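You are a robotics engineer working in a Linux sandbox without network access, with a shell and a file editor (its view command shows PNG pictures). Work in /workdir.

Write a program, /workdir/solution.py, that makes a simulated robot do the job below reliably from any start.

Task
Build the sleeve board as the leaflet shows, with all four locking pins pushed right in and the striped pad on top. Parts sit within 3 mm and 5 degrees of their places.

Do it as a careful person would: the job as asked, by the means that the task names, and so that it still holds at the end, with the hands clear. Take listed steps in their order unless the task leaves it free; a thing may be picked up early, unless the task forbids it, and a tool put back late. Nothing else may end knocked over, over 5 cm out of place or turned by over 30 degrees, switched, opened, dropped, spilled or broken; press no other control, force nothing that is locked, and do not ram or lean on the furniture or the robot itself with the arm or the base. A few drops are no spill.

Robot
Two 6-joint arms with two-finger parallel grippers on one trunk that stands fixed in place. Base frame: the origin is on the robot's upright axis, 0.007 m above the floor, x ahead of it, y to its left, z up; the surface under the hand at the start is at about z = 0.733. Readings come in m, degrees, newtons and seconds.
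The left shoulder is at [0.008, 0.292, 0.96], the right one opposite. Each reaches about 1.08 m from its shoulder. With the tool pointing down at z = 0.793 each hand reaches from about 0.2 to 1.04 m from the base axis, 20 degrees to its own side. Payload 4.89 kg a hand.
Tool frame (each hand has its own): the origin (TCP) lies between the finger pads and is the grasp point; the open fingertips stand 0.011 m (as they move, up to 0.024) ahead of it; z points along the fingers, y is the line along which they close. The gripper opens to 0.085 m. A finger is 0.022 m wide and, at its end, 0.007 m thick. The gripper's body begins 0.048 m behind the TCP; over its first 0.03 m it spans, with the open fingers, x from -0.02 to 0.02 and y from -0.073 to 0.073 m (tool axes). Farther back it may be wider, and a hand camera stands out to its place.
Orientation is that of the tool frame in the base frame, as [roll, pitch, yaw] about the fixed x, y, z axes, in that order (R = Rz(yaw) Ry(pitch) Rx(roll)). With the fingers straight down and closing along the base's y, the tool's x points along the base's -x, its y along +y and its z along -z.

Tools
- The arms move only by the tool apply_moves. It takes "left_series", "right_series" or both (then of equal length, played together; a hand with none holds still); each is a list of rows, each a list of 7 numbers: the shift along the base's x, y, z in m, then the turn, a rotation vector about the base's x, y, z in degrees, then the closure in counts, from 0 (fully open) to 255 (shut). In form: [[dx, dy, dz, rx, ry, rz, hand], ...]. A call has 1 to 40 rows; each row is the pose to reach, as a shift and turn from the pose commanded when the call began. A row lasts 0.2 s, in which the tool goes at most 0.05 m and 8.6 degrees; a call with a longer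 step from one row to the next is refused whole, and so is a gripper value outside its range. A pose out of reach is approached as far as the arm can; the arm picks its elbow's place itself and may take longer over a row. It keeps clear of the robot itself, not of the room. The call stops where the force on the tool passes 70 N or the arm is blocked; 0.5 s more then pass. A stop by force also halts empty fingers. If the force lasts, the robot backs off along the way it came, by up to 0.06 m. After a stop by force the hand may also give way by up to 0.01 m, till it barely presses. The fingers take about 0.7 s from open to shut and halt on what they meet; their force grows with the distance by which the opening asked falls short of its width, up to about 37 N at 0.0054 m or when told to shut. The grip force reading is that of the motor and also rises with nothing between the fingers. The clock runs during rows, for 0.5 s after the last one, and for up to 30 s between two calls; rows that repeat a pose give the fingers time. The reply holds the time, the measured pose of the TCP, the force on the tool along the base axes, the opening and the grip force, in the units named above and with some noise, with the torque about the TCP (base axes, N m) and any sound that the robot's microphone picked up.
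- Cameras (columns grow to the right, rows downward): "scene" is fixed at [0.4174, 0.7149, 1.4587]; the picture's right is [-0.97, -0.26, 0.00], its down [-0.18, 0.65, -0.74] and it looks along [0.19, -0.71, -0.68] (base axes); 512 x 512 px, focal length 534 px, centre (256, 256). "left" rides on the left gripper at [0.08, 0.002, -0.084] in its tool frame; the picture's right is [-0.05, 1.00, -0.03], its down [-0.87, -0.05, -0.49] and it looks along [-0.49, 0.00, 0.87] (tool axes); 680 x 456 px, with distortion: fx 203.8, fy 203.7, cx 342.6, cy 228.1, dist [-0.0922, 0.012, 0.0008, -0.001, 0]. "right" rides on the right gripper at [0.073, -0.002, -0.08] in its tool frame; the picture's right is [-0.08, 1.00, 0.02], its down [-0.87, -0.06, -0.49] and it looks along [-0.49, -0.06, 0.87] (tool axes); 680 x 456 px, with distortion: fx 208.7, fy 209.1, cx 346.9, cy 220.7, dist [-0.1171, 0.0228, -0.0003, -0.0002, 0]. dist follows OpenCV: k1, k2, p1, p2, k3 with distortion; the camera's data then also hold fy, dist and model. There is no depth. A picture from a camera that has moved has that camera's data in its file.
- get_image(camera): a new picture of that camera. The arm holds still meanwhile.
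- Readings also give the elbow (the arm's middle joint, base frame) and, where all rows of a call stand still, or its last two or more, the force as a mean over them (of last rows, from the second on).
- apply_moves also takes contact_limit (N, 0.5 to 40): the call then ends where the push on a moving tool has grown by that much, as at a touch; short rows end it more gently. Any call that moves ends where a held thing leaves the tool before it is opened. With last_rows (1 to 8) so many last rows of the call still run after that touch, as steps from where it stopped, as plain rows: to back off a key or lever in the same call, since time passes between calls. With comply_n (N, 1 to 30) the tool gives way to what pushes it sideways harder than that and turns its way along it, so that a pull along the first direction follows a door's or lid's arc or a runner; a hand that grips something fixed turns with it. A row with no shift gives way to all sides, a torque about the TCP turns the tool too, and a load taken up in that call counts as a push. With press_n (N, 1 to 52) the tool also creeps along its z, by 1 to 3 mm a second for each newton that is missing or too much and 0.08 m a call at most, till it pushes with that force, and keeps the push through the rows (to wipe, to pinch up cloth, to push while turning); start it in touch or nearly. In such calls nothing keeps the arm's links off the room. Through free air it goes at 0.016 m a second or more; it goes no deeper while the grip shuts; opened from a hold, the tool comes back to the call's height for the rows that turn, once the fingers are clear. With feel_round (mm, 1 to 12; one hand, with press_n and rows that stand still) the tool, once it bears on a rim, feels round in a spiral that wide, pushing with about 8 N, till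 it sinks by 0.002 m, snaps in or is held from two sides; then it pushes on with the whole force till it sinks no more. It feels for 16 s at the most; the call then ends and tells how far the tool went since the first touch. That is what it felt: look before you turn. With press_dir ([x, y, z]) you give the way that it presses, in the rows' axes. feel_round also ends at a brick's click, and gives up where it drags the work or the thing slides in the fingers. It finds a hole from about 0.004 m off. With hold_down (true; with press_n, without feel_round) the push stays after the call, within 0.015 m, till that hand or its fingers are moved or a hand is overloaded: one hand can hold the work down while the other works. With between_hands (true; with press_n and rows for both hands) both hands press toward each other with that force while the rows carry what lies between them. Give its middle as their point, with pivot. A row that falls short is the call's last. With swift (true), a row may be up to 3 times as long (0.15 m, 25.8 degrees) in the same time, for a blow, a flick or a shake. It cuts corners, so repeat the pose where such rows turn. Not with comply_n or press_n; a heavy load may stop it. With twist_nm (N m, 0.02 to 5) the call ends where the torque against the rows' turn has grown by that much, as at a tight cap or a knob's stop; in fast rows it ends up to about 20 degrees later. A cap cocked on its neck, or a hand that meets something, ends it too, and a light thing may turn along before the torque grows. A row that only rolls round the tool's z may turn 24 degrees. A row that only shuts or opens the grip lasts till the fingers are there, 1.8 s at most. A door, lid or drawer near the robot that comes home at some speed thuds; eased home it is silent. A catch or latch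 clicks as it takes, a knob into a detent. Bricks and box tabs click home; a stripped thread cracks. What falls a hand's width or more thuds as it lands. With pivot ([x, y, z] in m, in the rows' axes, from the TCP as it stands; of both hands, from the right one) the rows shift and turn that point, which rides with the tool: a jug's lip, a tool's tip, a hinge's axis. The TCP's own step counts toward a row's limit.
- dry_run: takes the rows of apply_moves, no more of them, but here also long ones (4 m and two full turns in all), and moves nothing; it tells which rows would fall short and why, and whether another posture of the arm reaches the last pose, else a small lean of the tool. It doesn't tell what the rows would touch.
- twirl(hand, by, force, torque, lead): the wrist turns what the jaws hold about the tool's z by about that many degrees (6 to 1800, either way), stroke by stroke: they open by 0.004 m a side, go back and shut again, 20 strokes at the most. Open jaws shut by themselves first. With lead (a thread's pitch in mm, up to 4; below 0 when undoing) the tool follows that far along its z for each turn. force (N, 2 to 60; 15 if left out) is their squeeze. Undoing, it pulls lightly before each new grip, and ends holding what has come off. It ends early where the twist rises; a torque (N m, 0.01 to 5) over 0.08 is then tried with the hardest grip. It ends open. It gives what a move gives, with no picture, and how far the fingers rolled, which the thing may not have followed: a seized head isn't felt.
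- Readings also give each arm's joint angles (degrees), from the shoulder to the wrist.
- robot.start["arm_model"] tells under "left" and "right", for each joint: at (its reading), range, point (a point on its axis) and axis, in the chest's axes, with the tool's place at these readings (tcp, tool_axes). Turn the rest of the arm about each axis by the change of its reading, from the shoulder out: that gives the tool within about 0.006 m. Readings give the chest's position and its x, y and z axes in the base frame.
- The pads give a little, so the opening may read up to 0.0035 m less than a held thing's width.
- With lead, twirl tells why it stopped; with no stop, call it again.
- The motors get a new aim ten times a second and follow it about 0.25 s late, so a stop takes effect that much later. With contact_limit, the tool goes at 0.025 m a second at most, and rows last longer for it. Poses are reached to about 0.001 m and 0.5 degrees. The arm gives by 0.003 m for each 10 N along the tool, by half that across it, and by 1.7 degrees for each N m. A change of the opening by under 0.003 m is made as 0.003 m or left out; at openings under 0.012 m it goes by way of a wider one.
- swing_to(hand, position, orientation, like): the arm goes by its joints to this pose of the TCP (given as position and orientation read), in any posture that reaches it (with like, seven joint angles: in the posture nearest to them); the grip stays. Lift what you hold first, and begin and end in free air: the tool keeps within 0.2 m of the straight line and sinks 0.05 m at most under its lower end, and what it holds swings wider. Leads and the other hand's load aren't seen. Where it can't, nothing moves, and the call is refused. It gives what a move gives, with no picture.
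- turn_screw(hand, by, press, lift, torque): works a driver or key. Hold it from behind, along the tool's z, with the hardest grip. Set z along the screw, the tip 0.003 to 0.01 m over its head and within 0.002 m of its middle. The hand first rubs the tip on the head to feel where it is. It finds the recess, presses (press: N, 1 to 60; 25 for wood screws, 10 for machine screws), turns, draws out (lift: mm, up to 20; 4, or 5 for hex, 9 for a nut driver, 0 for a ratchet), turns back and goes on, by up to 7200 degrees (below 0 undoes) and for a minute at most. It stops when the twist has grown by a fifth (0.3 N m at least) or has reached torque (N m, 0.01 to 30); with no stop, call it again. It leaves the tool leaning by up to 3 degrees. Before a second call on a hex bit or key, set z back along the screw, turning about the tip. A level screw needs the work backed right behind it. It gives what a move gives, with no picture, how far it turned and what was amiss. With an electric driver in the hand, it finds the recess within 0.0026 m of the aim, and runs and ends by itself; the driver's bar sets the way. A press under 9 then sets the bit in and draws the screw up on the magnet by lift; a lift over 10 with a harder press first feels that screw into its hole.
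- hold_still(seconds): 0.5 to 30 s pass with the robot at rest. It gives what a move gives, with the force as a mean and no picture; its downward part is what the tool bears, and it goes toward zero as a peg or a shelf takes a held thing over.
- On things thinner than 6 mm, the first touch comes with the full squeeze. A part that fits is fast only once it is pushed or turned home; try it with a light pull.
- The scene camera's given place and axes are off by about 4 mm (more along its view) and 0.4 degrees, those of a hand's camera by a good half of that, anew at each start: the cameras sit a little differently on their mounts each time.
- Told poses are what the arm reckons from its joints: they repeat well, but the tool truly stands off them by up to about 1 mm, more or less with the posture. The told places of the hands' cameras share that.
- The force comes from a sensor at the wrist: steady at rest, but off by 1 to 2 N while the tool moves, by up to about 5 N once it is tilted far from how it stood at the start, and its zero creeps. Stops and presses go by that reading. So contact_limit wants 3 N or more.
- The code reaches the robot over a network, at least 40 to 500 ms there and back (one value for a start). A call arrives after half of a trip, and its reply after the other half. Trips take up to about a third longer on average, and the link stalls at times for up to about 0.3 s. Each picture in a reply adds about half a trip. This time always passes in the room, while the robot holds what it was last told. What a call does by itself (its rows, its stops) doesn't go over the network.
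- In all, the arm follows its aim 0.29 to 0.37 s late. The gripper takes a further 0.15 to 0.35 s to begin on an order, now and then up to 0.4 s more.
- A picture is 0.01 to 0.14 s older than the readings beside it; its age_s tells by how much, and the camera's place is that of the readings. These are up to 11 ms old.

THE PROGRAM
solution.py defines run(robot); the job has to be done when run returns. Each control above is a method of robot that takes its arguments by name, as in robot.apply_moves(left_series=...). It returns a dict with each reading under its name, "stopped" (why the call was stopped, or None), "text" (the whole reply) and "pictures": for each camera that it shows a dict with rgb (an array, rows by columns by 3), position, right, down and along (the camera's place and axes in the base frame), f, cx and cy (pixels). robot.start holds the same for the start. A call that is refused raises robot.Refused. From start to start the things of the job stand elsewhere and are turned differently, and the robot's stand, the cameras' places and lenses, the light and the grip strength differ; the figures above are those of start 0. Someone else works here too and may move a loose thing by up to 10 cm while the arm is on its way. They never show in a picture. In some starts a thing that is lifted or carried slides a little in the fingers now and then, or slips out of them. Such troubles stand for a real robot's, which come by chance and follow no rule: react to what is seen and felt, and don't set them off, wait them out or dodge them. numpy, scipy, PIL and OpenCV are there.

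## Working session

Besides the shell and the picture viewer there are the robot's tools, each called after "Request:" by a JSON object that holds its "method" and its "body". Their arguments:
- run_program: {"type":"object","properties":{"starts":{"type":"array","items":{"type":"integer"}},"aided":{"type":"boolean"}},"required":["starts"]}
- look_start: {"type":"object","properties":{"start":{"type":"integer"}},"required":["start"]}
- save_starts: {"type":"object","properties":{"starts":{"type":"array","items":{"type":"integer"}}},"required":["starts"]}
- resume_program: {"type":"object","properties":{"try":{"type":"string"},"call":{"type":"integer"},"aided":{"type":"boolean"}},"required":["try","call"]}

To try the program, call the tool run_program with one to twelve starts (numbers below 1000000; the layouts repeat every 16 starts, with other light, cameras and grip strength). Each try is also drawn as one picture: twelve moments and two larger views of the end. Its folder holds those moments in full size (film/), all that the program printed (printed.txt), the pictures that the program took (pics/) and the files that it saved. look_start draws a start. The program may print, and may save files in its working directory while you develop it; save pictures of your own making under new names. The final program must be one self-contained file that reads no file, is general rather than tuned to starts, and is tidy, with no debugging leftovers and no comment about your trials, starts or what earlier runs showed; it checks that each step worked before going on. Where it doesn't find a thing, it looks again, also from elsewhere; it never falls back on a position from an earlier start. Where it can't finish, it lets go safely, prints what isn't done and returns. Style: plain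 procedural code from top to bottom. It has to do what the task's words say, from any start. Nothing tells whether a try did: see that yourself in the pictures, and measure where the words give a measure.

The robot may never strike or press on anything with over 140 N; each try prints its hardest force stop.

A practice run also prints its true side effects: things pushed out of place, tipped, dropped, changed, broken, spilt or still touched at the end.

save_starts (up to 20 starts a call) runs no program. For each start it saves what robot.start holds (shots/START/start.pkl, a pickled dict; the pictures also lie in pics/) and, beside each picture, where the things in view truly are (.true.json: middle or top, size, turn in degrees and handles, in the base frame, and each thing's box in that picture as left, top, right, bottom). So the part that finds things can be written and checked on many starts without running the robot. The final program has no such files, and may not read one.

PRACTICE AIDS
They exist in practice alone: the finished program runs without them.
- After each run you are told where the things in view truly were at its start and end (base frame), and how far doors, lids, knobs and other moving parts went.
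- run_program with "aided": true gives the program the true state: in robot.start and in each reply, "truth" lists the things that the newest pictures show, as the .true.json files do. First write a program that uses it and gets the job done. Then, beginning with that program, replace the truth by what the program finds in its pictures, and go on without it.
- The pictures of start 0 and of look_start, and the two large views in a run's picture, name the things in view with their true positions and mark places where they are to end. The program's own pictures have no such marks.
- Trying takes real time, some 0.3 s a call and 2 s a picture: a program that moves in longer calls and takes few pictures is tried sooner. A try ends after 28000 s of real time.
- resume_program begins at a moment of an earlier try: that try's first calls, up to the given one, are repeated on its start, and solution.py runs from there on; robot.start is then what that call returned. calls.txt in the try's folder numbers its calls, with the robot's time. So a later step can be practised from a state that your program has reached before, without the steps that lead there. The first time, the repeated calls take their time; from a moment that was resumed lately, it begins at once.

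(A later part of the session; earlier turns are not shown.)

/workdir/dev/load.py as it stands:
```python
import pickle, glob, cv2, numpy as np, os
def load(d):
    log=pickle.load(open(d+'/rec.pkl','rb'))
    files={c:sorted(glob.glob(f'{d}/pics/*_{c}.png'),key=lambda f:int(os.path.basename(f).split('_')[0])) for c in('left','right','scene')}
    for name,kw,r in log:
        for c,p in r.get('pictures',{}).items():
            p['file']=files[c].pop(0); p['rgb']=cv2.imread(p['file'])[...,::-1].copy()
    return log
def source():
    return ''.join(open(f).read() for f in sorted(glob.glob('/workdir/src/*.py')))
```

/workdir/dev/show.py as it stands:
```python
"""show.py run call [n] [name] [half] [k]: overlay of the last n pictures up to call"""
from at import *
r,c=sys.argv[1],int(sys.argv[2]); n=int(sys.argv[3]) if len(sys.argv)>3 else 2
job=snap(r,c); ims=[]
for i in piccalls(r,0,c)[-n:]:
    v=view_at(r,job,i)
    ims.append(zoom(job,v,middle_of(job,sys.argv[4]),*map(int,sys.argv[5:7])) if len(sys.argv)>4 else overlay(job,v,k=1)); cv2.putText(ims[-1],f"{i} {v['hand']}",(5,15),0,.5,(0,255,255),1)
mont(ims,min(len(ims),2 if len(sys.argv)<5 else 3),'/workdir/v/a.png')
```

```bash
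cd /workdir && dev/tr 017
```

```text
173 >> mount dowel 1
173 right [-0. 0. -1.]
177 refit dowel 1 [(0.89)] [-0.2 0.3 -0. ] [ 0. -0. -1.]
180 width 0.01279 0.0127 [-0.8 -1.1 0. ]
185 refit dowel 1 [(0.94)] [ 0.4 -0.8 -0.3] [-0.4 -0.2 0. ]
185 refit arm [(0.83), (0.8)] [ 0. -0.2 0. ] [-0. 0. 0.1]
185 both 2 [-0. 0.2 -0.9] [ 0. -0. 0.] [0.1 0.1 0. ] [-0. 0. -0.] [([-0. , -0.7, 0.6]), ([ 0.2, -0.3, 0.5])]
187 [-0.3 0.1 13. ] F [ 0.4 -0.1 0.1] None [([0.629, 0.044, 0.881], 0)]
188 [-0. 0.1 11.7] F [ 1.8 -0.1 1.1] None [([0.629, 0.043, 0.88], 0)]
189 [-0. 0.1 11.6] F [ 1.9 -0.5 4.4] None [([0.629, 0.043, 0.88], 0)]
190 [-0. 0.1 11.6] F [ 2. -1.2 8.4] None [([0.629, 0.043, 0.88], 0)]
191 [ 0. 0.5 11.3] F [ 2.9 -1.4 11.7] None [([0.629, 0.043, 0.88], 0)]
192 [ 0.1 0.5 10.5] F [ 2.7 -1.1 14.6] None [([0.629, 0.043, 0.879], 0)]
193 [ 0. 0.6 10. ] F [ 3.2 -1.1 16.7] None [([0.629, 0.043, 0.878], 0)]
194 [0.2 0.2 8.8] F [ 4. -2. 20.] None [([0.629, 0.043, 0.877], 0)]
195 [0. 0.4 8. ] F [ 4. -2.8 22.5] None [([0.629, 0.043, 0.876], 0)]
196 [0.1 0.4 7.4] F [ 3.9 -3.2 24.3] None [([0.629, 0.043, 0.876], 0)]
197 [0. 0.3 6.9] F [ 4.4 -3.1 27. ] None [([0.629, 0.043, 0.875], 0)]
198 [0. 0.7 4.6] F [ 4.4 -3.8 27. ] None [([0.63, 0.043, 0.873], 1)]
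199 [-0.1 1.1 3.3] F [ 4.2 -3.9 27.1] None [([0.63, 0.044, 0.872], 2)]
204 mount dowel 1 -> None
204 >> mount dowel 2
204 left [ 0. -0. -1.]
207 refit dowel 2 [(0.82), (0.79)] [ 0.4 -0.3 0. ] [ 0. -0. -1.3]
210 width 0.01279 0.0127 [-0.3 -0.3 0.1]
215 refit dowel 2 [(0.81), (0.8)] [-0.3 0.6 -0.6] [-1.4 -0.8 -0. ]
215 refit arm [(0.89)] [-0.1 -0.1 0. ] [ 0. -0. 0.]
215 both 2 [ 0.2 -0.1 -0.7] [ 0.1 0. -0. ] [0.1 0.1 0. ] [ 0. -0. 0.] [([ 0. , -0.9, 0.4]), ([ 0.1, -0.3, 0.7])]
217 [-0.1 0.6 12.9] F [-0.3 -0.2 -0.8] None [([0.645, -0.173, 0.882], 2)]
218 [ 0. 0.5 10.9] F [-0.3 -0.1 -0.7] None [([0.645, -0.173, 0.88], 2)]
219 [ 0. 0.5 10.5] F [-0.4 0. 2.3] None [([0.645, -0.173, 0.88], 2)]
220 [0.3 0.7 9.9] F [-1.3 -0.2 4.9] None [([0.645, -0.173, 0.879], 2)]
221 [0.4 0.4 9.4] F [-1. 1. 7.6] None [([0.645, -0.173, 0.879], 2)]
222 [0.4 0.8 9. ] F [-1.3 -0.2 9.9] None [([0.645, -0.174, 0.878], 2)]
223 [0.6 0.6 8.5] F [-1.6 -0.5 13. ] None [([0.645, -0.174, 0.878], 2)]
224 [0.5 0.8 7.7] F [ 0.4 -0.3 14.9] None [([0.645, -0.174, 0.877], 2)]
225 [0.4 0.5 7. ] F [ 0.4 0.4 17.9] None [([0.645, -0.174, 0.876], 2)]
226 [0.5 0.8 6.2] F [ 0. -0.9 19.6] None [([0.645, -0.174, 0.875], 2)]
227 [0.6 0.5 5.7] F [-0.6 0.1 21.5] None [([0.645, -0.174, 0.875], 2)]
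228 [0.8 0.8 4.8] F [-1. -0.6 23.7] None [([0.645, -0.174, 0.874], 2)]
229 [0.9 0.7 3. ] F [-0.5 -0.3 24.6] None [([0.645, -0.174, 0.872], 2)]
234 mount dowel 2 -> None
234 >> mount pad
234 right [-0. 0. -1.]
237 refit pad [(0.57), (0.54)] [7.8 0.3 0. ] [ 0. 0. -0.]
240 width 0.05578 0.056 [-2.1 -1.4 1. ]
246 refit pad [(0.02), (-0.02)] [ 1.5 0.1 -0.7] [0.6 0.2 0.2]
246 refit arm [(0.84), (0.81)] [ 0.3 -0.4 0. ] [-0. 0. 0.]
```

```bash
cd /workdir && export OPENBLAS_NUM_THREADS=1 && python3 dev/replay.py calls 017_start0 63 73 | cut -c1-200; python3 - <<'E'
import pickle
L=pickle.load(open('/workdir/runs/017_start0/rec.pkl','rb'))
for i,(n,k,r) in enumerate(L):
    if i>62: print(i,[(a['centre'],a['tilt']) for a in r.get('truth',[]) if 'pad' in a['name']],r.get('right_ft_torque'),r.get('right_width'),[l for l in r['text'].split('\n') if not l.startswith(('left','right','chest','clock'))] if n!='get_image' else '')
E
python3 dev/show.py 017 237 1 pad 220 2
```

```text
63 apply  528.6 r n22 [0.8628, -0.0914, 0.7957] F[-0.9, -1.7, -0.4] w0.0851    
64 get_i right     
65 apply  531.4 r n3 [0.8638, -0.0985, 0.7854] F[-0.1, -1.6, -0.3] w0.0785    
66 apply  533.7 r n4 [0.8637, -0.0992, 0.7552] F[-0.6, -1.3, 0.2] w0.0785 {'contact_limit': 8}   
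67 apply  536.0 r n1 [0.8638, -0.0992, 0.7555] F[-2.1, -1.4, 1.0] w0.056    
68 apply  537.7 r n4 [0.8641, -0.099, 0.7857] F[-0.3, -1.1, -2.2] w0.056    
69 apply  541.0 r n16 [0.7418, -0.0774, 0.9251] F[-0.3, -1.1, 0.1] w0.0004  row 11 (right hand): the held thing left the tool; the comm  ['heard: thud']
70 apply  543.1 r n6 [0.6364, -0.0588, 0.9248] F[-0.5, -1.3, -0.3] w0.0    
71 apply  546.7 l n13 [0.4449, -0.066, 1.0461] F[-0.6, 0.7, -0.7] w0.0851    
72 get_i left     
73 get_i right     
63 [([0.863, -0.101, 0.743], 0)] [0.23, -0.1, 0.03] 0.0851 []
64 [([0.863, -0.101, 0.743], 0)] None None 
65 [([0.863, -0.101, 0.743], 0)] [0.25, 0.01, 0.02] 0.0785 []
66 [([0.863, -0.101, 0.743], 0)] [0.19, -0.08, 0.04] 0.0785 []
67 [([0.863, -0.101, 0.743], 0)] [-0.03, -0.14, -0.09] 0.056 []
68 [([0.863, -0.101, 0.774], 0)] [0.14, -0.03, 0.0] 0.056 []
69 [([0.802, -0.088, 0.743], 0)] [0.18, -0.01, 0.02] 0.0004 ['heard: thud', 'stopped in row 11 (right hand): the held thing left the tool; the commanded pose is now the measured one']
70 [([0.802, -0.088, 0.743], 0)] [0.21, -0.06, 0.01] 0.0 []
71 [([0.802, -0.088, 0.743], 0)] [0.22, -0.09, 0.01] 0.0 []
72 [([0.802, -0.088, 0.743], 0)] None None 
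73 [([0.802, -0.088, 0.743], 0)] None None 
```

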